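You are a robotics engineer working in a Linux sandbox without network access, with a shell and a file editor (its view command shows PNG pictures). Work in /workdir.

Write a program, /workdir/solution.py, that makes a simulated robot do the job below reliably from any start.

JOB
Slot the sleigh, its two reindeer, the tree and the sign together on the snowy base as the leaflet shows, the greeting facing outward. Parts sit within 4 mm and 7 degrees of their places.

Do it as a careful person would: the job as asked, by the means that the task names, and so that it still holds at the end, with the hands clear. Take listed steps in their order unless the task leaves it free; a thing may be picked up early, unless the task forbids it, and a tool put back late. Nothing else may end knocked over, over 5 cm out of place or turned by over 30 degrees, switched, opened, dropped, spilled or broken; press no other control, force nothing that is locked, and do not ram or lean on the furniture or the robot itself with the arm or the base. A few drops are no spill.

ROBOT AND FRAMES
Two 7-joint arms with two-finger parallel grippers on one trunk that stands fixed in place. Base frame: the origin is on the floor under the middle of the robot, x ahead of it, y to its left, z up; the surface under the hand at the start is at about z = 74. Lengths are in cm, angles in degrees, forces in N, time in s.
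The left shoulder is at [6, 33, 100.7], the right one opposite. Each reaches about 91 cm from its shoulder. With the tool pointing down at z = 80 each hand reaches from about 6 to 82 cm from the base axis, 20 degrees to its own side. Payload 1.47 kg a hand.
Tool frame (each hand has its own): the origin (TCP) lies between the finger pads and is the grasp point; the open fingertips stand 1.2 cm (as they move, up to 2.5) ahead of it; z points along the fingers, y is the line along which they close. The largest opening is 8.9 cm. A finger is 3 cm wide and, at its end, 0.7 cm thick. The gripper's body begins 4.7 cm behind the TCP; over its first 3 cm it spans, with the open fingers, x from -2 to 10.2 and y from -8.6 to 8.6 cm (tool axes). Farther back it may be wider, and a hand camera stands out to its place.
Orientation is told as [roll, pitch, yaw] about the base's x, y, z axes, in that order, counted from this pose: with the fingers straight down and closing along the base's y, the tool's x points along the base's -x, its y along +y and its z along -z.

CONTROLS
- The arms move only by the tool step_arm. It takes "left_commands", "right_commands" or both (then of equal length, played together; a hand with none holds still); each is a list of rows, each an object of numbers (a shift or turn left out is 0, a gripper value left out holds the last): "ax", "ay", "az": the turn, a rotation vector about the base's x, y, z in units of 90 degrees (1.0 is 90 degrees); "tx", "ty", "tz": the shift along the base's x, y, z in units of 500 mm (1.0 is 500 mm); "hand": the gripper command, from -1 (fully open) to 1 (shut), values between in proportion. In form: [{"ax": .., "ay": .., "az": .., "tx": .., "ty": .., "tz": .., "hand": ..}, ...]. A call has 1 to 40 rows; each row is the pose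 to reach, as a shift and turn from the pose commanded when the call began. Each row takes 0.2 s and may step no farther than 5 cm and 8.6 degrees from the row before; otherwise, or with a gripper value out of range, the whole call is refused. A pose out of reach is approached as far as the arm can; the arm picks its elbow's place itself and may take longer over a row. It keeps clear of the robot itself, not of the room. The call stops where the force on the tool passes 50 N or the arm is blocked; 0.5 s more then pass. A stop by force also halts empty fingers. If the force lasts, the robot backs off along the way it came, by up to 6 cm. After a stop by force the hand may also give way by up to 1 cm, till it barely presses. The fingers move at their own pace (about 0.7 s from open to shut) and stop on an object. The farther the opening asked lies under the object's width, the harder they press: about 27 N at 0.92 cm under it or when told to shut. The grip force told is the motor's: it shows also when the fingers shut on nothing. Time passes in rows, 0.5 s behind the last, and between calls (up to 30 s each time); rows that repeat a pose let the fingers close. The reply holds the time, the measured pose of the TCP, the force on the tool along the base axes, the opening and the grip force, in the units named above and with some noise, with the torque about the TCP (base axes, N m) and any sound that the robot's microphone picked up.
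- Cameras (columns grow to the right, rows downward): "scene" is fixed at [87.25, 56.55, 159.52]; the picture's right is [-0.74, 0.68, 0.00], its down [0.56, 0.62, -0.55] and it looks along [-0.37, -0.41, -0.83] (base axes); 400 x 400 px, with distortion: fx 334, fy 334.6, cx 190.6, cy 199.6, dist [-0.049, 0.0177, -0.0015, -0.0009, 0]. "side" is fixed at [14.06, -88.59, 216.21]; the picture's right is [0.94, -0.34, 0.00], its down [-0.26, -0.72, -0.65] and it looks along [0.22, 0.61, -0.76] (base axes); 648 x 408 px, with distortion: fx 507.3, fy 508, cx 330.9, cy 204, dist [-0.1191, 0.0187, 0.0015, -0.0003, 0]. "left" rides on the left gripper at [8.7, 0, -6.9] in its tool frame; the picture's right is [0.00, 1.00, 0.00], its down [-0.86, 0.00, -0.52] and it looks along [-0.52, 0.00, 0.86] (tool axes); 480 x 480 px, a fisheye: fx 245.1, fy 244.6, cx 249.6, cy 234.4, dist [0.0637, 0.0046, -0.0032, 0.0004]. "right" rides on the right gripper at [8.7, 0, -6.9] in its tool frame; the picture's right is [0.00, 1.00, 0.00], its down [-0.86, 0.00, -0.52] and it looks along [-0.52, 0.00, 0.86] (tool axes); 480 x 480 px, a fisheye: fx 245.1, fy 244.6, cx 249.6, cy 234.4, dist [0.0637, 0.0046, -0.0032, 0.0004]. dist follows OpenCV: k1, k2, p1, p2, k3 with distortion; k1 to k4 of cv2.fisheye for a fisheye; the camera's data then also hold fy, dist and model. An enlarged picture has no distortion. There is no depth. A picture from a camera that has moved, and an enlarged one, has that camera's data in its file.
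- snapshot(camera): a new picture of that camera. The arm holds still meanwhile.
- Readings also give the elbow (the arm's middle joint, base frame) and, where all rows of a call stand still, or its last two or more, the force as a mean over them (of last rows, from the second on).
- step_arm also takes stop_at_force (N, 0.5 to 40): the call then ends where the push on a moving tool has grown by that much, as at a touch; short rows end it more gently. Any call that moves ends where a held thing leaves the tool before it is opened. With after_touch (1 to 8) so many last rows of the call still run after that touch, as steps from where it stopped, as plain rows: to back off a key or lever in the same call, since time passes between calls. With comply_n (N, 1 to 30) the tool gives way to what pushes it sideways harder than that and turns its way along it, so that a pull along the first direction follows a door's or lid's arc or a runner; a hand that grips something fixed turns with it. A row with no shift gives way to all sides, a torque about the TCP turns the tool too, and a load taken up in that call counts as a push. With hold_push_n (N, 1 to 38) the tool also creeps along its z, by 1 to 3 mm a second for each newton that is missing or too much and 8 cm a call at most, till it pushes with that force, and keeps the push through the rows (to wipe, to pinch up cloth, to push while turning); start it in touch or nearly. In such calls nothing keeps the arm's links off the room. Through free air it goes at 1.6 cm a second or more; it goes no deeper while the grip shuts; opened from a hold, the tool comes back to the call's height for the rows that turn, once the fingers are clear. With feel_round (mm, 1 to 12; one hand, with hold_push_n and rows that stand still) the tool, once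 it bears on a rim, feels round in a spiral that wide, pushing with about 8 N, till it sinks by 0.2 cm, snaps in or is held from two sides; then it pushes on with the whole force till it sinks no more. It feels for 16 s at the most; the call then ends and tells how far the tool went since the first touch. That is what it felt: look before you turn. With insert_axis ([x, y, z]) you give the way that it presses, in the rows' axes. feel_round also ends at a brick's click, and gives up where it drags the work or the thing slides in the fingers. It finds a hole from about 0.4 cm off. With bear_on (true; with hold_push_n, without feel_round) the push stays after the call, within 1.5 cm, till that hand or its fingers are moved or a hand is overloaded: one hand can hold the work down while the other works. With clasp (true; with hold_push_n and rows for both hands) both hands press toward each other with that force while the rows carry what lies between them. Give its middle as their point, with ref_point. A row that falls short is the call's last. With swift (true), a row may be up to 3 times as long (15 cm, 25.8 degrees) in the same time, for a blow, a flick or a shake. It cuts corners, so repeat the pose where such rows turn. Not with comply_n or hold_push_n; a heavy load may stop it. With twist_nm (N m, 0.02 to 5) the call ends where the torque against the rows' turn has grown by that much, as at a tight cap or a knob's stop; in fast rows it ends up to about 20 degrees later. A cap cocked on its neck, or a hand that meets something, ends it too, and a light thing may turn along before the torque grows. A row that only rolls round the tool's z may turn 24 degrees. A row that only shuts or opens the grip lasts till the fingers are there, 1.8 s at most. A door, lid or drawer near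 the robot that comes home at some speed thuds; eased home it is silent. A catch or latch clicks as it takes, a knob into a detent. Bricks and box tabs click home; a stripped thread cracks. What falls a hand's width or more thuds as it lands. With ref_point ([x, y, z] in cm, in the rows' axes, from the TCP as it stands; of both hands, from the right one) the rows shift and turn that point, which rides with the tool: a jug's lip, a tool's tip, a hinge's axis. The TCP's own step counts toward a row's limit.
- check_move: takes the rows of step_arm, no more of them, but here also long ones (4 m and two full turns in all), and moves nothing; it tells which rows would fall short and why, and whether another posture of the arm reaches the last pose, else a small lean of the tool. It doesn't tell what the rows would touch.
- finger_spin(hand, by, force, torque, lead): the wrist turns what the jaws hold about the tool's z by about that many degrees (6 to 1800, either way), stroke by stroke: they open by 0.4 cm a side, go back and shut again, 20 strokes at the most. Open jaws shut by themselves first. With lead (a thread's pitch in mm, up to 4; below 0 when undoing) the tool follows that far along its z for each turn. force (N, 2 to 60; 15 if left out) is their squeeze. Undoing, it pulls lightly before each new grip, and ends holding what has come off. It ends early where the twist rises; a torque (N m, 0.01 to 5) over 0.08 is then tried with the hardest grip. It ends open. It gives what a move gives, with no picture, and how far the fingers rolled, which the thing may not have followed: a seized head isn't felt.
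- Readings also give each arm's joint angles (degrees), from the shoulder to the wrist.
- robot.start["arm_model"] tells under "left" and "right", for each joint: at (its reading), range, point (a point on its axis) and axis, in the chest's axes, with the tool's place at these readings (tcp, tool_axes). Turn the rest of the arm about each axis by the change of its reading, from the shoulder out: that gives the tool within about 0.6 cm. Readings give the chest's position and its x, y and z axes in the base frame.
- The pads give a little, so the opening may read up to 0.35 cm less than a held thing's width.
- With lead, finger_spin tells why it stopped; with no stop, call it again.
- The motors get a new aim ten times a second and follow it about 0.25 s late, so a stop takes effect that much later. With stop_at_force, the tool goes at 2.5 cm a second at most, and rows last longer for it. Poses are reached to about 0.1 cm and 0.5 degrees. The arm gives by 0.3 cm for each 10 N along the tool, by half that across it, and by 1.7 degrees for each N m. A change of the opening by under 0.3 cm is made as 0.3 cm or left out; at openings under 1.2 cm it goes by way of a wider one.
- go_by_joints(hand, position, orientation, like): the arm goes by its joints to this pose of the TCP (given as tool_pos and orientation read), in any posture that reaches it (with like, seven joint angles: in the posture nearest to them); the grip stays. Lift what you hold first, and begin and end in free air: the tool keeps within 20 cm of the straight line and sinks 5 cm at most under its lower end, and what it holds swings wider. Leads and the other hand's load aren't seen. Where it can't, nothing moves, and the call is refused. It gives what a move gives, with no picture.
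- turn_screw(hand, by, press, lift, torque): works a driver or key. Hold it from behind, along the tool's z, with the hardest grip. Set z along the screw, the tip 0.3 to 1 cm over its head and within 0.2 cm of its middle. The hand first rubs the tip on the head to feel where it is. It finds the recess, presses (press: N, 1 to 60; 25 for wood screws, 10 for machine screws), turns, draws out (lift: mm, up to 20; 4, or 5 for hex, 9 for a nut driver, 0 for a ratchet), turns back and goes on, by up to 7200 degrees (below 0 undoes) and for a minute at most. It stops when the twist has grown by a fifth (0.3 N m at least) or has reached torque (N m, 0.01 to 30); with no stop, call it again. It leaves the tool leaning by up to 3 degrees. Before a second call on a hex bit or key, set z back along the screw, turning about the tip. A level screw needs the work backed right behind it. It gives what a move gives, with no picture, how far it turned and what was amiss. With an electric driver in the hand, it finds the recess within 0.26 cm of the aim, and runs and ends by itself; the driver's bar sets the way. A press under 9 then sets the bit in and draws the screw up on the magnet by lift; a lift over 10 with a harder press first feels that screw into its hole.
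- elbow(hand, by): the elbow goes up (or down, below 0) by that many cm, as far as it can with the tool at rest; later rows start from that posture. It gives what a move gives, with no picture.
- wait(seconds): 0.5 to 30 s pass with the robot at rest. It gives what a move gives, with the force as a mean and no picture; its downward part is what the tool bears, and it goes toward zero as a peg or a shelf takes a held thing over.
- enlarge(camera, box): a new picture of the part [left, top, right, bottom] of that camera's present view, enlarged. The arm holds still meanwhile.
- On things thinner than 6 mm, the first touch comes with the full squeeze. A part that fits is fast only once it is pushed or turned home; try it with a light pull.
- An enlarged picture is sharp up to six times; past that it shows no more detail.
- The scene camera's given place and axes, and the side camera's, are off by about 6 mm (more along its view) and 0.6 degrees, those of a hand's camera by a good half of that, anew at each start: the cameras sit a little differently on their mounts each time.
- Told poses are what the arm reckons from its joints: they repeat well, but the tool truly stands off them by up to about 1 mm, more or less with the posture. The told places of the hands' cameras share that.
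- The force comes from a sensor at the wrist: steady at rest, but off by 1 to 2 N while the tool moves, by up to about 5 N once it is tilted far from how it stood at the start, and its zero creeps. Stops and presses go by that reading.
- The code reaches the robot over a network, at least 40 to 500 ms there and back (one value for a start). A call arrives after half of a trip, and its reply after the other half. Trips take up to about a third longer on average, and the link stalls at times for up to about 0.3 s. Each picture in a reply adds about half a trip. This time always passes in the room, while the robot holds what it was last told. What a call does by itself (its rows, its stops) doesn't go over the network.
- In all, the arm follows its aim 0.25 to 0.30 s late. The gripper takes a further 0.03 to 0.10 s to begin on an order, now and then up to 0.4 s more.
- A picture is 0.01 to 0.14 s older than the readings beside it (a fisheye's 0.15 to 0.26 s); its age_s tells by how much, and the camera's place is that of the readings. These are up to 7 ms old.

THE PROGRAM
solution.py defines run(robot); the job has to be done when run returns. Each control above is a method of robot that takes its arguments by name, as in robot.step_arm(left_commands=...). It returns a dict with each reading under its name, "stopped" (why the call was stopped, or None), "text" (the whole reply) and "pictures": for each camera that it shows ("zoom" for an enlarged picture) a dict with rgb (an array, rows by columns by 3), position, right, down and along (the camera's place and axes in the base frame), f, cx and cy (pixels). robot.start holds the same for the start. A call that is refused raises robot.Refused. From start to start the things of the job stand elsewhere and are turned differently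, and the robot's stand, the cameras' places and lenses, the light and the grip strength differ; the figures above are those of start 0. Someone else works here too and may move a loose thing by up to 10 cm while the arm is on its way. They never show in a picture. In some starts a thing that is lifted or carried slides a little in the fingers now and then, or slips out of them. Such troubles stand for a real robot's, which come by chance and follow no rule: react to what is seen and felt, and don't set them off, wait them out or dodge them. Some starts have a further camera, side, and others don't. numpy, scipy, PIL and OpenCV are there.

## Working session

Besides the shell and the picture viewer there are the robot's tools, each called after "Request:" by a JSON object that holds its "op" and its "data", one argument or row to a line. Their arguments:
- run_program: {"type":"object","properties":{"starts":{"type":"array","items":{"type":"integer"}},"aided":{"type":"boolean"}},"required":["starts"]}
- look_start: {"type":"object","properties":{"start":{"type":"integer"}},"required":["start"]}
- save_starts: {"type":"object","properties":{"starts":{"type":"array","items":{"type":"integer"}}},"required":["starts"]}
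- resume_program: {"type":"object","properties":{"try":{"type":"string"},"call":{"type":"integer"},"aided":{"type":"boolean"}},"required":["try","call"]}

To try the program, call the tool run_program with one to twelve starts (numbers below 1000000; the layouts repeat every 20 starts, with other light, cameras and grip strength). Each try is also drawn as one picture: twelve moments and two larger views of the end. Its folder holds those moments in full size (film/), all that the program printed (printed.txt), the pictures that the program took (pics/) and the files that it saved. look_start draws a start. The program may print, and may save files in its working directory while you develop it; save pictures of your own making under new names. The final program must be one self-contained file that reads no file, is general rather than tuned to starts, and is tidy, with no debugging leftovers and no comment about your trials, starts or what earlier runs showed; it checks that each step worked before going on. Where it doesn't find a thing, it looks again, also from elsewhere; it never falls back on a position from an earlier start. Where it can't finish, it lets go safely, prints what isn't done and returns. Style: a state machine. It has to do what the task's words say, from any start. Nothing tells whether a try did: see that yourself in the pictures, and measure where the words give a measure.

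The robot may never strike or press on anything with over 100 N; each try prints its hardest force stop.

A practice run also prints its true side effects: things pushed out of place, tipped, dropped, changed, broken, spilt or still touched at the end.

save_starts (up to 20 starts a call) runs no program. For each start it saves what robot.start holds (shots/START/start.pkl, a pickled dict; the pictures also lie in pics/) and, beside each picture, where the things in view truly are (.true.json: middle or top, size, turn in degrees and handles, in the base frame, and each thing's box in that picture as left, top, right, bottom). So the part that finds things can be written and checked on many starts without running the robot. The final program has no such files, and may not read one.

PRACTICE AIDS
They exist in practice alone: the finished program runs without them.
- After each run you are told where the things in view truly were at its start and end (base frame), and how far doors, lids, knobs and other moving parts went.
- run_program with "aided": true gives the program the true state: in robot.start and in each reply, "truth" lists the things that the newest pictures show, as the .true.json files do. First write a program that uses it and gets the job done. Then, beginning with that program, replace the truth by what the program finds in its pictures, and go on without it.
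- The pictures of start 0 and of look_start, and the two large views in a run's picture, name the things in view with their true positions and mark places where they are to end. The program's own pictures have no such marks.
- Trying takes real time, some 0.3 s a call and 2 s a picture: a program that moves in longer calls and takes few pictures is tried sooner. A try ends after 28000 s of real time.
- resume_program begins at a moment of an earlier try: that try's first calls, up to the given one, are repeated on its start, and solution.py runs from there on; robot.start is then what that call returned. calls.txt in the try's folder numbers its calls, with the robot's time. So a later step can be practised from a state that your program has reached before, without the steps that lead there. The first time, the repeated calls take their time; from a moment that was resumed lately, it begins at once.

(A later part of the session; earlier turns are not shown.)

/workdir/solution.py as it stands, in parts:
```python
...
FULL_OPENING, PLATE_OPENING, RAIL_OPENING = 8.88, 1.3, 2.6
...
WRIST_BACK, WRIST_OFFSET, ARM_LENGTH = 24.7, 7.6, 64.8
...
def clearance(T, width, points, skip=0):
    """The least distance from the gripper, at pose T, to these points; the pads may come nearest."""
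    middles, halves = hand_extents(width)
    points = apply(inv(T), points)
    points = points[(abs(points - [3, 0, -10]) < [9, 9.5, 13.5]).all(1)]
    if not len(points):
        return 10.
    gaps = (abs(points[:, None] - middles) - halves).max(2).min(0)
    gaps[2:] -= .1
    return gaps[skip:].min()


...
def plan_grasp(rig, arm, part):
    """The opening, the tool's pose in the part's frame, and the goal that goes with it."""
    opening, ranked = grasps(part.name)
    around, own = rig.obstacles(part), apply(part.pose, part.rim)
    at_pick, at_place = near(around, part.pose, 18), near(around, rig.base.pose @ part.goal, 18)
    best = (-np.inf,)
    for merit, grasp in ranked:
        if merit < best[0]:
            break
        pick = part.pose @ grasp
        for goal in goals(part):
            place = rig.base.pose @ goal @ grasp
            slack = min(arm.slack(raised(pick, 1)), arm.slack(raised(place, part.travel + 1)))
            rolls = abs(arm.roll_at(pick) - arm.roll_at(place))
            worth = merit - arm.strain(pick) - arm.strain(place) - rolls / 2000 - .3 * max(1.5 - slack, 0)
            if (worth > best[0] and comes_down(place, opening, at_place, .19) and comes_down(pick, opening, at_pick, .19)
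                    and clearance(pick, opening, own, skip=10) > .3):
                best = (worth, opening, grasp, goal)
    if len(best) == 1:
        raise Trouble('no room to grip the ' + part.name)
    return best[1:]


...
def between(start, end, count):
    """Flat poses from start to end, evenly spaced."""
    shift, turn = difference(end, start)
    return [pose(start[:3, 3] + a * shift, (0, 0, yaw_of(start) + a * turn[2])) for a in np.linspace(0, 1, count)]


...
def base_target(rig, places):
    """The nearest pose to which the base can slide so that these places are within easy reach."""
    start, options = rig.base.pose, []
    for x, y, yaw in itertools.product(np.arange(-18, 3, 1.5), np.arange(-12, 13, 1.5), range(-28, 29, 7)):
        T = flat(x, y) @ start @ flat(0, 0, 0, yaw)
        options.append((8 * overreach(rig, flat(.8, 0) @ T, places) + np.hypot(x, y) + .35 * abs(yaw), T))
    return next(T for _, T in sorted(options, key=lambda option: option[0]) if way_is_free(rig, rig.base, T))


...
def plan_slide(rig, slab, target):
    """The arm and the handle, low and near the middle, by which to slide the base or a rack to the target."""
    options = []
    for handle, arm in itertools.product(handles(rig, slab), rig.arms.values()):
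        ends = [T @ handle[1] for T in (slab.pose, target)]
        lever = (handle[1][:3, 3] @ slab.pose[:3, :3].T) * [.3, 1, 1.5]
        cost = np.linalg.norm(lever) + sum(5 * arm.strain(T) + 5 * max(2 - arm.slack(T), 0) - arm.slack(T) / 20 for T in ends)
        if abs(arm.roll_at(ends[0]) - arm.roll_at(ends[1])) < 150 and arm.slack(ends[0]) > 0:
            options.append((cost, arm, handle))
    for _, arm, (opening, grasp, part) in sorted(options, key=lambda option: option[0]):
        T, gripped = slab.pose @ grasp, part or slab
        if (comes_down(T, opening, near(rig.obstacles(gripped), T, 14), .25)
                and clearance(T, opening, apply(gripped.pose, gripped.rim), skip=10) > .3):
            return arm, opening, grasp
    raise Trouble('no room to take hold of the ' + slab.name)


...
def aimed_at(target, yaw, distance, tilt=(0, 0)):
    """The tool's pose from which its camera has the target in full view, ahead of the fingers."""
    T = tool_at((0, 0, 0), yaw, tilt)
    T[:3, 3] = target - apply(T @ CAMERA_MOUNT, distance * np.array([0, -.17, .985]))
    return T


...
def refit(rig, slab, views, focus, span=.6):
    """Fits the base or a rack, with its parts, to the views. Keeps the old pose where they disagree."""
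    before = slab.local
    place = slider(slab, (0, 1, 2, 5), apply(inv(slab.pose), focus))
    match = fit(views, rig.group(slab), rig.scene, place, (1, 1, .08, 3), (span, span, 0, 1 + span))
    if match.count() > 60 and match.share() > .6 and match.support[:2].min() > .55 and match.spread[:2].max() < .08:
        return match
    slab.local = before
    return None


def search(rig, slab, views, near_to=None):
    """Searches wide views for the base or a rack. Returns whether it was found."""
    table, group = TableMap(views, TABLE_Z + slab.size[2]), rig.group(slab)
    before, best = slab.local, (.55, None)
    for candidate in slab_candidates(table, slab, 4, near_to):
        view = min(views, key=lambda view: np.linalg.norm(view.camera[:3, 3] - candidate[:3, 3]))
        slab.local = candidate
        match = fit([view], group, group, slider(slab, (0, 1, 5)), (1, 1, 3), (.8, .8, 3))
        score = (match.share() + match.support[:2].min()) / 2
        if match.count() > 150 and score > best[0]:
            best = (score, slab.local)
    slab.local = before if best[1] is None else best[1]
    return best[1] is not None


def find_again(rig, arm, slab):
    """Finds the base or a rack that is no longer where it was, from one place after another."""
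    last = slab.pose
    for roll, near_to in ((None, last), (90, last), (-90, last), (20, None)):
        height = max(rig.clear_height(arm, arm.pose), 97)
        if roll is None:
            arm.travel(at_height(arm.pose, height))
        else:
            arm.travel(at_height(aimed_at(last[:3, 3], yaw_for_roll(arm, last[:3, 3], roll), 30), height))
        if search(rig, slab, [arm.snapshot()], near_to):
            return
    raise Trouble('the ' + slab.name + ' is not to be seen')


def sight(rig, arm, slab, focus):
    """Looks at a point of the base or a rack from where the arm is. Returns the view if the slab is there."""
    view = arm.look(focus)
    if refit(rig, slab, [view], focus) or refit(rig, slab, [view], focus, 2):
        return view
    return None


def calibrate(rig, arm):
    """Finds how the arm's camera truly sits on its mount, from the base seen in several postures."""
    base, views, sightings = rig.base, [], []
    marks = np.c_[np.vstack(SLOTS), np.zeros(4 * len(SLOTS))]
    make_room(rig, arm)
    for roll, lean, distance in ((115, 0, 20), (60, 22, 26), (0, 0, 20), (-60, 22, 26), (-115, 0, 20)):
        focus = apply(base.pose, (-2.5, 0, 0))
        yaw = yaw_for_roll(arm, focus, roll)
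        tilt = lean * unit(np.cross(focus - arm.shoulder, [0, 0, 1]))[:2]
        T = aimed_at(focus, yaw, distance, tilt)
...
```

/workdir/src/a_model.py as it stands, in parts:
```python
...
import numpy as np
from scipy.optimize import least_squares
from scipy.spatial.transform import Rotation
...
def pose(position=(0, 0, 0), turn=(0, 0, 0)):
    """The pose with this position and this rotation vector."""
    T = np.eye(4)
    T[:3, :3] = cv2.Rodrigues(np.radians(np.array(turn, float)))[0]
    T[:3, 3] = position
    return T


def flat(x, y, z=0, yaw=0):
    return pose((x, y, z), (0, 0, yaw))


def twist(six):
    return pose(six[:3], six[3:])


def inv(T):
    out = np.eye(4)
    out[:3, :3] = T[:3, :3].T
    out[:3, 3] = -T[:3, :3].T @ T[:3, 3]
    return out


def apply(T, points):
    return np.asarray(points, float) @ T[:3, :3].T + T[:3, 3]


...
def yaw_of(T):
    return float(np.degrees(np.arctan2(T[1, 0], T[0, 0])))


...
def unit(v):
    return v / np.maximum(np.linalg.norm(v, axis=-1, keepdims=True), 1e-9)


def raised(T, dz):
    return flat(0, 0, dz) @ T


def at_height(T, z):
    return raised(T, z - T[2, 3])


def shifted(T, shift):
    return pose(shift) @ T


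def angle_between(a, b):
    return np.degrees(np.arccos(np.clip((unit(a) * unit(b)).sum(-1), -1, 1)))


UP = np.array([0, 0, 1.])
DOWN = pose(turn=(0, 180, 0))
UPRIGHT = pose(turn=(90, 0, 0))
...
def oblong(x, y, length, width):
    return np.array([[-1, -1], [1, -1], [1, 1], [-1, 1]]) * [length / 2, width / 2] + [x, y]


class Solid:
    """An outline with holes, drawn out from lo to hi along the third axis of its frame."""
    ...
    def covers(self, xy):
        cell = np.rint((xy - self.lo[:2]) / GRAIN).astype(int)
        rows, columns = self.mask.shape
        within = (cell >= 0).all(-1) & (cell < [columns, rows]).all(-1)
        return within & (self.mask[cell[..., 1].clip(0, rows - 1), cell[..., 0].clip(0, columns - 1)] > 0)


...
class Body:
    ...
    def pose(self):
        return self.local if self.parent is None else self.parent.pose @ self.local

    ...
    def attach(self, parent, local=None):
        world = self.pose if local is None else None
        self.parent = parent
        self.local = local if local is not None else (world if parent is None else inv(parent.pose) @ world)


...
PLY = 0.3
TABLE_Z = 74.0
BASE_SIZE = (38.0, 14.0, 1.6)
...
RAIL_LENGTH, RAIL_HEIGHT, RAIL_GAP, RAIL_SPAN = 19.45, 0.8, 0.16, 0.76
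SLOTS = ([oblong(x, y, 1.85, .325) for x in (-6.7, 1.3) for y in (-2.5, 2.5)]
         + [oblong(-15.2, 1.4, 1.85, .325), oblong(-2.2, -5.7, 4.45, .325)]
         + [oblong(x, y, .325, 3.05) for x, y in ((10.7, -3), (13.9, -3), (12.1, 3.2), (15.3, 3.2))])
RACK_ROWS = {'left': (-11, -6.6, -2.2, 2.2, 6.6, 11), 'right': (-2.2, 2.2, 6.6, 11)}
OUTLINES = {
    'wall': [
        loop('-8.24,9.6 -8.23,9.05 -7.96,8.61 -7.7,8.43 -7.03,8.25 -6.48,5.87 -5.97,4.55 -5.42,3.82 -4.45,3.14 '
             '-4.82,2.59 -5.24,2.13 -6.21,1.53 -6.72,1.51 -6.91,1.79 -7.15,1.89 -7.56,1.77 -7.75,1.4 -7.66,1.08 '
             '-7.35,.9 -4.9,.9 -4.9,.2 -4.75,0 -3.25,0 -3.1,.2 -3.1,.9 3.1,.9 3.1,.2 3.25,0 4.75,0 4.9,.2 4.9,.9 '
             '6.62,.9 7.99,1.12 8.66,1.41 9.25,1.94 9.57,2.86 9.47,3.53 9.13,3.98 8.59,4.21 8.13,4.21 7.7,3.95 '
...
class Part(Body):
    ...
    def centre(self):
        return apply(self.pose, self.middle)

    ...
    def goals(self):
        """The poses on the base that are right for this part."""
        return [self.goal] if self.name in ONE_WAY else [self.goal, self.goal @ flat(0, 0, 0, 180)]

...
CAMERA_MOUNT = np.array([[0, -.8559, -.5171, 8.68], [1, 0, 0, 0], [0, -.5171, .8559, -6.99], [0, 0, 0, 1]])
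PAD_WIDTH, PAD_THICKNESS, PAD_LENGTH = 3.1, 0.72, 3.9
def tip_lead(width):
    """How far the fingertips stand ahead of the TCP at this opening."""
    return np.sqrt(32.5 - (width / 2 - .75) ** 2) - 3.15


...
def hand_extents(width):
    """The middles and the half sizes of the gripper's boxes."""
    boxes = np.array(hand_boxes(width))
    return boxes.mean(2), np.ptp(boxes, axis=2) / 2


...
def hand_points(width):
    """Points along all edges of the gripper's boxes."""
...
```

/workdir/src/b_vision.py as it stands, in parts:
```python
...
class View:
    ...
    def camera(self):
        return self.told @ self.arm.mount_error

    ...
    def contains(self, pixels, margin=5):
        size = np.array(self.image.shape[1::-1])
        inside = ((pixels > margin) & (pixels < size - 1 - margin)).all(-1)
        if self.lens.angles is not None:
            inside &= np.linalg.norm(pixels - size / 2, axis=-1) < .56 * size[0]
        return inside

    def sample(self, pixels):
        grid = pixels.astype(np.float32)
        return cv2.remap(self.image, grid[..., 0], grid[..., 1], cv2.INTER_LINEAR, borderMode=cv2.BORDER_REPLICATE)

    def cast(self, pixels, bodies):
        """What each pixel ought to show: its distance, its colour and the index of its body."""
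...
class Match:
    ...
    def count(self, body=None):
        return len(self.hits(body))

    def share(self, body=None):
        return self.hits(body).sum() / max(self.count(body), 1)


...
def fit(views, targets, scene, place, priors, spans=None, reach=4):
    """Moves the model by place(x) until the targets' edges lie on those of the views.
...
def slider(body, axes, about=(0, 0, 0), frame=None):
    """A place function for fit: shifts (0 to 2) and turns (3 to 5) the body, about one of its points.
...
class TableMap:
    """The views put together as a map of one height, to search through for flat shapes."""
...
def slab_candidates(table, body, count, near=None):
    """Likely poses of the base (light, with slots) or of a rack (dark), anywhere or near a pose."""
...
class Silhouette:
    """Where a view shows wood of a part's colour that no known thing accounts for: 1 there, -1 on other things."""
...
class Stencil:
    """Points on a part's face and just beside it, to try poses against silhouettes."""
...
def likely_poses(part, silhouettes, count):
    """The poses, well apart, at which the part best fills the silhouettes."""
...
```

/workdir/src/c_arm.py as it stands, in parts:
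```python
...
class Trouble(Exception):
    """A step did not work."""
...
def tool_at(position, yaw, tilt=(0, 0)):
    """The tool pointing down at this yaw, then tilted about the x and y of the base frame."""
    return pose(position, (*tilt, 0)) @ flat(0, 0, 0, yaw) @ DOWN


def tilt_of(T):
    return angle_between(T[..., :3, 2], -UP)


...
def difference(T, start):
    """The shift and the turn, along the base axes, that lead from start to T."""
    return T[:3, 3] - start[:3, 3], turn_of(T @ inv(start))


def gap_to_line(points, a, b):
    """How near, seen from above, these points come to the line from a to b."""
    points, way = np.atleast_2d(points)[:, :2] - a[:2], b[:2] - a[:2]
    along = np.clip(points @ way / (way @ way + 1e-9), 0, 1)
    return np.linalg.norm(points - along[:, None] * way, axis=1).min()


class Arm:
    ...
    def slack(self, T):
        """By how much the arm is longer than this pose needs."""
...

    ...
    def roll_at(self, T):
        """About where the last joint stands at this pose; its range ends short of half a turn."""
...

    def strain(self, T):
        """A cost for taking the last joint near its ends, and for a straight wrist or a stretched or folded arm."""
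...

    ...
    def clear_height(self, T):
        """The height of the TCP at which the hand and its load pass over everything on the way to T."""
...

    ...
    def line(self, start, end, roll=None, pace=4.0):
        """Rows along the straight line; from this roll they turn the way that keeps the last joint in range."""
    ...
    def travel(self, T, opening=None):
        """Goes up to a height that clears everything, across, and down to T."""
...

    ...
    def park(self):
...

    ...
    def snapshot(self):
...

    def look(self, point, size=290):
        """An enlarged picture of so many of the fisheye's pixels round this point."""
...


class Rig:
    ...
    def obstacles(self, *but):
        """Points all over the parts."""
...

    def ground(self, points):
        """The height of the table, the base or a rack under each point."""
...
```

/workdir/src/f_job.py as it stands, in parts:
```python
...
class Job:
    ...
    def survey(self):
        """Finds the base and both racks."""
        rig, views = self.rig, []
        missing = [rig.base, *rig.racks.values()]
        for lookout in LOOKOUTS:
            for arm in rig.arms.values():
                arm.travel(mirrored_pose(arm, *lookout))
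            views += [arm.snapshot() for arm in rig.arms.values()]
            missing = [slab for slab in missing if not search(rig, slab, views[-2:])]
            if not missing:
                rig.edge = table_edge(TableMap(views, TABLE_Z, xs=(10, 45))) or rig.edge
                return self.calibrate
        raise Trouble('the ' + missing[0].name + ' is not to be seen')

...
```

```bash
cd /workdir; export PYTHONDONTWRITEBYTECODE=1; cat > src/d_plan.py <<'P'
# ------------------------------------------------------------------ grasps

# grasp is the tool's pose in the part's frame; goal is None where the other hand has to take the part over.
Plan = collections.namedtuple('Plan', 'arm width grasp goal')
MOST_TILT = 50


def opening_for(width):
    return round(float(width) + 1, 1)


def as_table(found):
    """Grasps given as (merit, width, pose of the fingertips), as three arrays with the tool either way round."""
    rows = [(merit, width, tip @ flat(0, 0, -tip_lead(width), yaw)) for merit, width, tip in found for yaw in (0, 180)]
    return tuple(np.array(column) for column in zip(*rows))


def pinches(solid, xs, ys, angles):
    """Grasps by the faces of a plate, with the fingertips at these places in its plane and turned by these angles."""
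    pad = np.array(list(itertools.product(np.linspace(-1.4, 1.4, 15), [0], -np.linspace(.1, 3.7, 19))))
    for x, y, angle in itertools.product(xs, ys, angles):
        tip = flat(x, y, 0, angle) @ UPRIGHT
        touching = apply(tip, pad)[:, :2]
        touching = touching[solid.covers(touching)]
        if len(touching) >= 20:
            middle = touching.mean(0)
            radius = np.linalg.norm(touching - middle, axis=1).mean()
            yield radius * min(len(touching) / 80, 1) ** .5 - .1 * abs(middle[0]) - .05 * abs(x), PLY, tip


def edge_grasps(solid):
    """Grasps across a plate by its edges, from either face, where the pads find edges that face each other."""
    outline = np.vstack([solid.loops[0], solid.rim[:len(solid.rim) // 2, :2]])
    points = np.vstack([np.c_[outline, np.full(len(outline), z)] for z in (-PLY / 2, 0, PLY / 2)])
    middle = outline.mean(0)
    for angle, face, pitch in itertools.product(range(0, 180, 15), (0, 180), (0, -20, 20, -40, 40)):
        across, lean = flat(*middle, 0, angle), pose(turn=(0, face + pitch, 0))
        along, y, _ = apply(inv(across), points).T
        x, _, z = apply(inv(across @ lean), points).T
        for place, depth in itertools.product(np.arange(along.min(), along.max(), .5), (.2, .5, .8)):
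            ahead = (depth - PAD_WIDTH / 2 * abs(lean[2, 0])) / abs(lean[2, 2])
            aside, beyond = abs(x - place * lean[0, 0]), z - place * lean[0, 2] - ahead
            between, close = (aside < 1.5) & (beyond < -.03), (aside < 1.9) & (beyond < .1)
            if not between.any():
                continue
            low, high = y[between].min(), y[between].max()
            one, two = along[between & (y < low + .03)], along[between & (y > high - .03)]
            overlap = min(one.max(), two.max()) - max(one.min(), two.min())
            slope = max(y[close].max() - high, low - y[close].min()) / .4
            if 1 < high - low < 7.85 and overlap > -.2 * (high - low) and slope < .45:
                merit = (.6 * min(depth, .5) + .15 * min(overlap, 2) + min(overlap / (high - low), 0) - slope
                         - .04 * abs(place) - .015 * abs(pitch))
                yield merit, high - low, across @ flat(place, (low + high) / 2) @ lean @ flat(0, 0, ahead)


@functools.lru_cache(maxsize=None)
def fitting_grasps(kind):
    """The grasps from above in which a part can be slotted in, as merits, widths and poses."""
    if kind == 'seat':
        return as_table([(1 + depth - .02 * abs(tilt), 5.6, pose((0, 0, -depth + .027 * abs(tilt)), (tilt, 0, 0))
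                          @ flat(0, 0, 0, 90) @ DOWN) for depth in (.5, .2) for tilt in (0, -15, 15)])
    solid = Solid(OUTLINES[kind], 0, PLY, 'brown', 'burnt')
    heights = np.arange(max(1, solid.hi[1] - (7.2 if kind == 'wall' else 3.8)), solid.hi[1], .1)
    return as_table([(merit - .015 * abs(angle), width, UPRIGHT @ tip) for angle in (0, -15, 15, -28, 28)
                     for merit, width, tip in pinches(solid, np.arange(-2.4, 2.5, .3), heights, [angle])])


@functools.lru_cache(maxsize=None)
def fetching_grasps(kind):
    """All the grasps in which a part that lies anyhow can be picked up, as merits, widths and poses."""
    solid = Solid(OUTLINES[kind], -PLY / 2, PLY / 2, 'brown', 'burnt')
    xs, ys = (np.arange(solid.lo[k], solid.hi[k], .7) for k in (0, 1))
    frame = np.eye(4) if kind == 'seat' else UPRIGHT
    found = itertools.chain(edge_grasps(solid), pinches(solid, xs, ys, range(0, 360, 20)))
    return as_table([(merit, width, frame @ tip) for merit, width, tip in found])


# ------------------------------------------------------------------ planning


def clearance(T, width, points):
    """The least distance from the gripper, at pose T, to these points; the pads may come nearest."""
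    middles, halves = hand_extents(round(float(width), 1))
    points = apply(inv(T), points)
    points = points[(abs(points - [3, 0, -10]) < [9, 9.5, 13.5]).all(1)]
    if not len(points):
        return 10.
    gaps = (abs(points[:, None] - middles) - halves).max(2).min(0)
    gaps[2:] -= .1
    return gaps.min()


def headroom(rig, T, width):
    """The least height of the gripper over the table, the base and the racks."""
    points = apply(T, hand_points(round(float(width), 1)))
    points = points[points[:, 2] < TABLE_Z + 3]
    return (points[:, 2] - rig.ground(points)).min() if len(points) else 1.


def way_out(T):
    """The most upward direction in which the pads slide off what lies between them."""
    return unit(UP - T[2, 1] * T[:3, 1])


def has_room(rig, T, width, points, margin=.19):
    """Whether the open hand comes down to T past these points and can close to this width there."""
    opening, lowest = opening_for(width), margin - .07 if width == PLY else -.08
    return (all(clearance(shifted(T, way_out(T) * back), opening, points) >= margin for back in (0, .8, 2, 4, 7))
            and min(headroom(rig, T, opening), headroom(rig, T, width)) >= lowest)


def near(points, spot, radius):
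    return points[np.linalg.norm(points[:, :2] - spot[:2], axis=1) < radius]


def can_place(rig, part, width, grasp, goal, margin=.19):
    T = rig.base.pose @ goal @ grasp
    return has_room(rig, T, width, near(rig.obstacles(part), T[:3, 3], 16), margin)


def placing_strain(rig, arm, part, grasps, goal):
    return arm.strain(raised(rig.base.pose @ goal @ grasps, part.travel + 1))


def picking_strain(arm, part, grasps):
    """A cost for picking the part up in each of these grasps, infinite where the arm cannot."""
    picks = part.pose @ grasps
    able = (tilt_of(picks) < MOST_TILT) & ((arm.slack(picks) > .5) | part.shelved)
    return np.where(able, arm.strain(raised(picks, 1)) + np.maximum(tilt_of(picks) - 30, 0) / 50, np.inf)


def best_first(worths, least):
    """The (key, index, worth) of all entries over the least worth in this dict of arrays, from the best down."""
    entries = [(key, k, worth[k]) for key, worth in worths.items() for k in np.flatnonzero(worth > least)]
    return sorted(entries, key=lambda entry: -entry[2])


def plan_direct(rig, part):
    """The best plan in which one hand picks the part up and slots it in, or None."""
    merits, widths, grasps = fitting_grasps(part.name)
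    points, worths = near(rig.obstacles(), part.centre, 24), {}
    for arm in [rig.arms[part.rack.side]] if part.shelved else rig.arms.values():
        for which, goal in enumerate(part.goals):
            rolling = abs(arm.roll_at(part.pose @ grasps) - arm.roll_at(rig.base.pose @ goal @ grasps)) / 2000
            worths[arm, which] = (np.where(merits > .1, merits, -np.inf) - rolling - picking_strain(arm, part, grasps)
                                  - placing_strain(rig, arm, part, grasps, goal))
    for (arm, which), k, _ in best_first(worths, -30):
        goal = part.goals[which]
        if has_room(rig, part.pose @ grasps[k], widths[k], points) and can_place(rig, part, widths[k], grasps[k], goal):
            return Plan(arm, widths[k], grasps[k], goal)
    return None


def hands_clear(one, one_width, two, two_width):
    """Whether two hands, at these poses, keep apart while they open and close on these widths."""
    return all(clearance(T, opening_for(width), apply(other, hand_points(round(float(gap), 1)))) > .3
               for T, width, other, other_width in ((one, one_width, two, two_width), (two, two_width, one, one_width))
               for gap in (other_width, opening_for(other_width)))


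def meeting_place(rig, giver, part, held, grasp):
    """The cost and the pose of the part at which two hands, in these grasps, best meet in the air."""
    down = unit(held[:3, 2] + grasp[:3, 2] + .001 * grasp[:3, 0])
    left = unit(grasp[:3, 2] - held[:3, 2]) * giver.sign
    level = np.eye(4)
    level[:3, :3] = [np.cross(down, left), left, -down]
    level[:3, :3] = Rotation.from_matrix(level[:3, :3]).as_matrix()
    level = level @ pose(-part.middle)
    points = np.vstack([part.rim, apply(held, hand_points(FULL_OPENING)), apply(grasp, hand_points(FULL_OPENING))])
    between = (rig.base.pose[1, 3] + rig.racks[giver.side].pose[1, 3]) / 2
    top, options, costs = max(rig.obstacles(part)[:, 2].max(), TABLE_Z + 8), [], []
    for roll, pitch, yaw in itertools.product((0, -20, 20), (0, -25, 25), (0, -25, 25, -50, 50)):
        T = flat(0, 0, 0, yaw) @ pose(turn=(roll, pitch, 0)) @ level
        height = top + 3 - apply(T, points)[:, 2].min()
        for x, y in itertools.product((42, 50), (0, 8, 16, 24)):
            options.append(flat(x, between - giver.sign * y, height) @ T)
            costs.append((abs(roll) + abs(pitch) + abs(yaw) + y) / 150)
    options = np.array(options)
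    for arm, T in ((giver, options @ held), (giver.other, options @ grasp)):
        costs += arm.strain(T) + np.maximum(6 - arm.slack(T), 0) / 2 + np.maximum(tilt_of(T) - 65, 0) / 25
    return costs.min(), options[costs.argmin()]


def plan_meeting(rig, giver, part, held, width):
    """How the other hand takes over a part in this grasp: the worth, its plan and the part's pose; or None."""
    taker, best, tried = giver.other, None, 0
    merits, widths, grasps = (column[::1 + 2 * (len(column) // 1200)] for column in fitting_grasps(part.name))
    worths = {which: np.where(merits > .1, merits, -np.inf) - placing_strain(rig, taker, part, grasps, goal)
              for which, goal in enumerate(part.goals)}
    for which, k, worth in best_first(worths, -8):
        if tried == 12 or (best is not None and worth < best[0] + .2):
            break
        plan = Plan(taker, widths[k], grasps[k], part.goals[which])
        if (hands_clear(held, width, plan.grasp, plan.width) and can_place(rig, part, *plan[1:])
                and clearance(plan.grasp, opening_for(plan.width), part.surface) > .19):
            cost, T = meeting_place(rig, giver, part, held, plan.grasp)
            tried += 1
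            if cost < 4 and (best is None or worth - cost > best[0]):
                best = (worth - cost, plan, T)
    return best


def plan_relay(rig, part):
    """The best plan in which one hand picks the part up anyhow and passes it to the other, or None."""
    merits, widths, grasps = fetching_grasps(part.name)
    points, tried, found = near(rig.obstacles(), part.centre, 24), [], []
    worths = {arm: merits - picking_strain(arm, part, grasps) for arm in rig.arms.values()}
    for arm, k, worth in best_first(worths, -3):
        if any(arm is before and abs(grasps[k] - grasp)[:3].max() < .45 for before, grasp in tried):
            continue
        if has_room(rig, part.pose @ grasps[k], widths[k], points):
            tried.append((arm, grasps[k]))
            meeting = plan_meeting(rig, arm, part, grasps[k], widths[k])
            if meeting is not None:
                found.append((1.5 * worth + meeting[0], Plan(arm, widths[k], grasps[k], None)))
            if len(found) == 6 or len(tried) == 30:
                break
    return max(found, key=lambda option: option[0])[1] if found else None


def free_spot(rig, arm):
    """The point of the table, between the racks and within the arm's reach, with the most room round it."""
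    ys = [rack.pose[1, 3] for rack in rig.racks.values()]
    spots = np.array(list(itertools.product(np.arange(rig.edge + 9, 62, 2), np.arange(min(ys), max(ys), 2), [TABLE_Z])))
    taken = np.vstack([apply(body.pose, body.rim[::4]) for body in rig.scene if body is not arm.held])
    gaps = np.array([np.linalg.norm(taken[:, :2] - spot[:2], axis=1).min() for spot in spots])
    reach = arm.slack(np.array([tool_at(spot + 6 * UP, 0) for spot in spots]))
    return spots[np.argmax(np.minimum(gaps, 11) * (rig.ground(spots) == TABLE_Z) + np.minimum(reach, 6) + reach / 50)]


# ------------------------------------------------------------------ sliding things into reach


def overreach(slab_pose, places):
    """By how much the farthest of these points of a slab, each given with its arm, is out of easy reach."""
    return max(2 - min(arm.slack(tool_at(apply(slab_pose, point), 0)) for arm, point in places), 0)


def between(start, end, count):
    """Flat poses from start to end, evenly spaced."""
    shift, turn = difference(end, start)
    return [pose(start[:3, 3] + a * shift, (0, 0, yaw_of(start) + a * turn[2])) for a in np.linspace(0, 1, count)]


def room(rig, slab, T):
    """The gaps from the base or a rack, at pose T, to the other two, to loose parts and to the table's near edge."""
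    corners = oblong(0, 0, *slab.size[:2])
    rim = np.vstack([np.linspace(a, b, 40) for a, b in zip(corners, np.roll(corners, 1, 0))])
    rim = apply(T, np.c_[rim, np.zeros(len(rim))])
    pairs = [(other.pose, other.size, rim) for other in rig.slabs if other is not slab]
    pairs += [(T, slab.size, apply(part.pose, part.rim)) for part in rig.group(None)[1:] if part.local is not None]
    gaps = [(abs(apply(inv(P), points)[:, :2]) - np.array(size[:2]) / 2).max(1).min() for P, size, points in pairs]
    return np.r_[gaps, rim[:, 0].min() - rig.edge]


def way_is_free(rig, slab, target):
    least = np.minimum(room(rig, slab, slab.pose) - .1, 2)
    return all((room(rig, slab, T) >= least).all() for T in between(slab.pose, target, 9)[::-1])


def base_target(rig, places):
    """The nearest pose to which the base can slide so that these places are within easy reach."""
    start, options = rig.base.pose, []
    for x, y, yaw in itertools.product(np.arange(-18, 3, 1.5), np.arange(-12, 13, 1.5), range(-28, 29, 7)):
        T = flat(x, y) @ start @ flat(0, 0, 0, yaw)
        options.append((8 * overreach(flat(.8, 0) @ T, places) + np.hypot(x, y) + .35 * abs(yaw), T))
    return next(T for _, T in sorted(options, key=lambda option: option[0]) if way_is_free(rig, rig.base, T))


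def handles(rig, slab):
    """Grasps to slide a rack by its rails or the base by a part, as (opening, tool in the slab's frame)."""
    if slab is not rig.base:
        return [(RAIL_OPENING, flat(x, y, tip_lead(2 * RAIL_SPAN) + .15, yaw) @ DOWN)
                for x, y, yaw in itertools.product(np.arange(-6, 6.1, .5), RACK_ROWS[slab.side], (0, 180))]
    firm = [part for part in rig.group(slab)[1:] if part.name != 'seat' and part.misfit(slab)[1] < 1]
    return [(PLATE_OPENING, part.local @ grasp) for part in firm
            for merit, _, grasp in zip(*fitting_grasps(part.name)) if merit > .5 and tilt_of(grasp) < 1]


def plan_slide(rig, slab, target):
    """The arm and the handle, low and near the middle, by which to slide the base or a rack to the target."""
    found, worths = handles(rig, slab), {}
    grasps = np.array([grasp for _, grasp in found]).reshape(-1, 4, 4)
    levers = np.linalg.norm(grasps[:, :3, 3] @ slab.pose[:3, :3].T * [.3, 1, 1.5], axis=1)
    for arm in rig.arms.values():
        ends = np.array([slab.pose @ grasps, target @ grasps])
        costs = levers + (5 * arm.strain(ends) + 4 * np.maximum(2 - arm.slack(ends), 0) - arm.slack(ends) / 20).sum(0)
        worths[arm] = np.where((np.ptp(arm.roll_at(ends), axis=0) < 150) & (arm.slack(ends[0]) > 0), -costs, -np.inf)
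    points = near(rig.obstacles(), slab.pose[:3, 3], 35)
    for arm, k, _ in best_first(worths, -np.inf):
        opening, T = found[k][0], slab.pose @ grasps[k]
        if (all(clearance(raised(T, up), opening, points) >= .25 for up in (0, .8, 2, 4, 7))
                and headroom(rig, T, opening) > .1):
            return arm, opening, grasps[k]
    raise Trouble('no room to take hold of the ' + slab.name)
P
cat > src/e_find.py <<'P'
# ------------------------------------------------------------------ finding things

LOOKOUTS = ((52, 40, 106, -90), (42, 22, 108, -30), (60, 24, 102, -70), (36, 44, 102, -50))


def aimed_at(target, yaw, distance, tilt=(0, 0)):
    """The tool's pose from which its camera has the target in full view, ahead of the fingers."""
    T = tool_at((0, 0, 0), yaw, tilt)
    T[:3, 3] = target - apply(T @ CAMERA_MOUNT, distance * np.array([0, -.17, .985]))
    return T


def hover_over(arm, target, roll, distance, lean=0, opening=None):
    """Takes the camera over the target, with the last joint at about this roll and the wrist leaned back."""
    away = target - arm.shoulder
    yaw = np.degrees(np.arctan2(away[1], away[0])) + arm.sign * (roll - 180)
    T = aimed_at(target, yaw, distance, lean * unit(np.cross(away, UP))[:2])
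    arm.travel(at_height(T, max(T[2, 3], arm.clear_height(T) - 1)), opening)


def refit(rig, slab, views, focus, span=.6):
    """Fits the base or a rack, with its parts, to the views. Keeps the old pose where they disagree."""
    before, needed = slab.local, slice(0 if slab is rig.base else 1, 2)
    place = slider(slab, (0, 1, 2, 5), apply(inv(slab.pose), focus))
    match = fit(views, rig.group(slab), rig.scene, place, (1, 1, .08, 3), (span, span, 0, 1 + span))
    agrees = match.share() > .6 and match.support[needed].min() > .55 and match.support[0] > .3
    if match.count() > 60 and agrees and match.spread[needed].max() < .08:
        return True
    slab.local = before
    return False


def search(rig, slab, views, near_to=None):
    """Searches wide views for the base or a rack. Returns whether it was found."""
    table, group = TableMap(views, TABLE_Z + slab.size[2]), rig.group(slab)
    before, best = slab.local, (.55, None)
    for candidate in slab_candidates(table, slab, 4, near_to):
        view = min(views, key=lambda view: np.linalg.norm(view.camera[:3, 3] - candidate[:3, 3]))
        slab.local = candidate
        match = fit([view], group, group, slider(slab, (0, 1, 5)), (1, 1, 3), (.8, .8, 3))
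        score = (match.share() + match.support[:2].min()) / 2
        if match.count() > 150 and score > best[0]:
            best = (score, slab.local)
    slab.local = before if best[1] is None else best[1]
    return best[1] is not None


def find_again(rig, arm, slab):
    """Finds the base or a rack that is no longer where it was, from one place after another."""
    last = slab.pose
    for roll, near_to in ((None, last), (90, last), (-90, last), (20, None)):
        if roll is None:
            arm.travel(at_height(arm.pose, max(arm.clear_height(arm.pose), 97)))
        else:
            hover_over(arm, last[:3, 3], roll, 30)
        if search(rig, slab, [arm.snapshot()], near_to):
            return
    raise Trouble('the ' + slab.name + ' is not to be seen')


def sight(rig, arm, slab, focus):
    """Looks at a point of the base or a rack from where the arm is. Returns the view if the slab is there."""
    view = arm.look(focus)
    return view if refit(rig, slab, [view], focus) or refit(rig, slab, [view], focus, 2) else None


def calibrate(rig, arm):
    """Finds how the arm's camera truly sits on its mount, from the base seen in several postures."""
    base, views, sightings = rig.base, [], []
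    marks = np.c_[np.vstack(SLOTS), np.zeros(4 * len(SLOTS))]
    arm.other.park()
    for roll, lean, distance in ((115, 0, 20), (60, 22, 26), (0, 0, 20), (-60, 22, 26), (-115, 0, 20)):
        focus = apply(base.pose, (-2.5, 0, 0))
        hover_over(arm, focus, roll, distance, lean)
        view = arm.look(focus)
        place = slider(base, range(6), (-2.5, 0, 0))
        match = fit([view], rig.group(base), rig.scene, place, (1, 1, .4, 1, 1, 3), (2, 2, 0, 0, 0, 3))
        pixels = view.pixels(apply(base.pose, marks))
        level = flat(*base.pose[:2, 3], TABLE_Z + BASE_SIZE[2], yaw_of(base.pose))
        place(np.zeros(6))
        if match.count() < 100 or match.support[:2].min() < .55:
            return False
        base.local = level
        views.append(view)
        sightings.append((view.contains(pixels), pixels))

    def placer():
        move_base, mount = slider(base, (0, 1, 2, 5)), arm.mount_error

        def place(x):
            move_base(x[6:])
            arm.mount_error = mount @ twist(x[:6])
        return place

    def misfit(x):
        place(x)
        errors = [(view.pixels(apply(base.pose, marks)) - pixels)[inside].ravel()
                  for view, (inside, pixels) in zip(views, sightings)]
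        return np.concatenate(errors + [4 * x / priors])

    before, place, priors = arm.mount_error, placer(), np.array([.4, .4, .4, .6, .6, .6, 2, 2, .04, 3])
    if np.abs(misfit(least_squares(misfit, np.zeros(10)).x)[:-10]).mean() > 3:
        arm.mount_error = before
        return False
    fit(views, rig.group(base), rig.scene, placer(), priors / 8, reach=6)
    return True


# ------------------------------------------------------------------ watching from the side


def watch(watcher, target, across):
    """Posts an arm where its camera sees the other hand work at the target, about along this closing line."""
    options = []
    for yaw, distance, spin in itertools.product(range(0, 360, 10), (43, 50), (0, -30, 30)):
        heading = flat(0, 0, 0, yaw)[:3, 0]
        T = aimed_at(target, yaw, distance, 34 * np.cross(heading, UP)[:2])
        T = pose(target, spin * unit(target - (T @ CAMERA_MOUNT)[:3, 3])) @ pose(-target) @ T
        askew = min(angle_between(heading, across), angle_between(heading, -across))
        gap = gap_to_line(apply(T, [[0, 0, 0], [0, 0, -WRIST_BACK]]), watcher.other.shoulder, target)
        crossed = np.cross(target - watcher.other.shoulder, T[:3, 3] - target)[2] * watcher.sign < 0
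        cost = (watcher.strain(T) + max(4 - watcher.slack(T), 0) + (askew / 50) ** 4 + max(21 - gap, 0) / 3 + 20 * crossed
                + distance / 40 + abs(spin) / 100 + np.linalg.norm(T[:3, 3] - watcher.pose[:3, 3]) / 100)
        options.append((cost, T))
    T = min(options, key=lambda option: option[0])[1]
    shift, turn = difference(T, watcher.pose)
    if np.linalg.norm(shift) > 3 or np.linalg.norm(turn) > 5:
        watcher.travel(T)


def side_view(rig, watcher, focus, size=150):
    """A picture whose camera is set right by what it shows of the base, or None if that does not agree."""
    view = watcher.look(focus, size)
    told = view.told

    def place(x):
        view.told = told @ twist(x)

    match = fit([view], rig.group(rig.base), rig.scene, place, (.1, .1, .1, .4, .4, .3), (0, 0, 0, .8, .8, 0))
    return view if match.count() > 60 and match.share() > .55 else None


def fit_slip(rig, arm, view):
    """Finds how the held part has slid between the pads. Returns by how far, or None if it is not seen."""
    part, before = arm.held, arm.held.local
    for spans in ((.8, 1.2, 8), (2.2, 2.8, 20)):
        match = fit([view], [part], rig.scene, slider(part, (0, 2, 4), part.middle, arm.pose), (1, 1, 8), spans)
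        if match.count() > 30 and match.share() > .65 and match.support.min() > .5:
            return abs(apply(part.local, part.rim) - apply(before, part.rim)).max()
        part.local = before
    return None


def fit_load(rig, arm, views):
    """Finds just how a part that was picked up anyhow sits in the hand. Returns whether it is seen."""
    part, before = arm.held, arm.held.local
    for spans in ((.5, 0, .5, 0, 5, 5), (1.8, 0, 1, 0, 15, 9)):
        fit(views, [part], rig.scene, slider(part, range(6), part.middle, arm.pose), (.8, .3, .5, 4, 9, 7), spans)
        match = fit(views, [part], rig.scene, slider(part, range(6), part.middle, arm.pose), (.3, .2, .3, 3, 5, 3))
        if match.count() > 60 and match.share() > .65:
            return True
        part.local = before
    return False


def faces_wrong_way(rig, view, sign):
    """Whether the view shows the dark line of letters on what is taken for the sign's back, or none on its front."""
    side = np.sign(apply(inv(sign.pose), view.camera[:3, 3])[1])
    points = np.array([[(x, side * PLY / 2, z) for x in np.linspace(-3.5, 3.5, 57)] for z in (1.15, 1.7, 1.9, 2.5)])
    pixels, bodies = view.pixels(apply(sign.pose, points)), rig.scene + view.hands
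    clear = (view.cast(pixels.reshape(-1, 2), bodies)[2] == bodies.index(sign)).reshape(4, -1).all(0)
    if clear.sum() < 8:
        return False
    light = view.sample(pixels)[:, clear, 0].mean(1)
    return (light[1:3].mean() < .92 * light[[0, 3]].mean()) != (side < 0)


# ------------------------------------------------------------------ looking for lost parts


def settle(rig, part):
    """Lays a part that is seen lying onto what bears it, and makes that its parent."""
    points, normal = apply(part.pose, part.surface), part.pose[:3, :3] @ part.normal
    if abs(normal[2]) > .9:
        under = points[(points - part.centre) @ normal * normal[2] < 0]
        rows = np.c_[under[:, :2] - under[:, :2].mean(0), np.ones(len(under))]
        plane = linprog([0, 0, 1], -rows, -rig.ground(under), bounds=(None, None)).x
        if plane is not None and abs(rows @ plane - under[:, 2]).max() < .45:
            turn = np.degrees(np.cross(normal * np.sign(normal[2]), unit(np.r_[-plane[:2], 1])))
            part.local = pose(np.r_[under[:, :2].mean(0), plane[2]], turn) @ pose(-under.mean(0)) @ part.pose
    bearers = [slab for slab in rig.slabs if slab.heights(part.centre[None])[0] > TABLE_Z]
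    part.attach(bearers[0] if bearers else None)


def locate(rig, part, views):
    """Searches the views for a lost part, however it stands or lies. Returns whether it was found."""
    silhouettes, found = [Silhouette(view, part, rig.scene) for view in views], []
    starts = [(T, None) for _, T in likely_poses(part, silhouettes, 6)]
    starts += [(T, (2, 0, 1, 0, 10, 0)) for T in (part.rack.pose @ part.home, rig.base.pose @ part.goal)]
    stencil = Stencil(part)
    for T, spans in starts:
        part.local = T
        match = fit(views, [part], rig.scene, slider(part, range(6), part.middle), (.4, .3, .4, 6, 6, 6), spans, 5)
        filled = stencil.score(silhouettes, part.pose[None, :3, :3], apply(part.pose, stencil.middle)[None])[0]
        if match.count() > 80 and match.share() > .7 and filled > 0:
            found.append((match.share() + filled / 4, part.pose))
    part.local = max(found, key=lambda option: option[0])[1] if found else None
    if part.local is None:
        return False
    if part.name == 'seat' and part.local[2, 2] < 0:
        part.local = part.local @ pose(turn=(180, 0, 0))
    if part.name not in ('wall', 'body') and part.local[:3, 0] @ part.last_pose[:3, 0] < 0:
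        part.local = part.local @ flat(0, 0, 0, 180)
    settle(rig, part)
    return True


def look_round(rig, part, spot):
    """Looks for a lost part round this spot, from four sides. Returns whether it was found."""
    arm, views = max(rig.arms.values(), key=lambda arm: arm.slack(tool_at(spot, 0))), []
    arm.other.park()
    for roll in (110, 35, -35, -110):
        hover_over(arm, spot, roll, 26, opening=FULL_OPENING)
        views.append(arm.look(spot, 330))
    for slab in rig.slabs:
        if len(near(apply(slab.pose, slab.rim), spot, 9)):
            if not refit(rig, slab, views, spot) and not refit(rig, slab, views, spot, 2):
                search(rig, slab, views, slab.pose)
    return locate(rig, part, views)
P
sed -i 's/^from scipy.optimize import least_squares/from scipy.optimize import least_squares, linprog/' src/a_model.py
```

```text
(no output)
```

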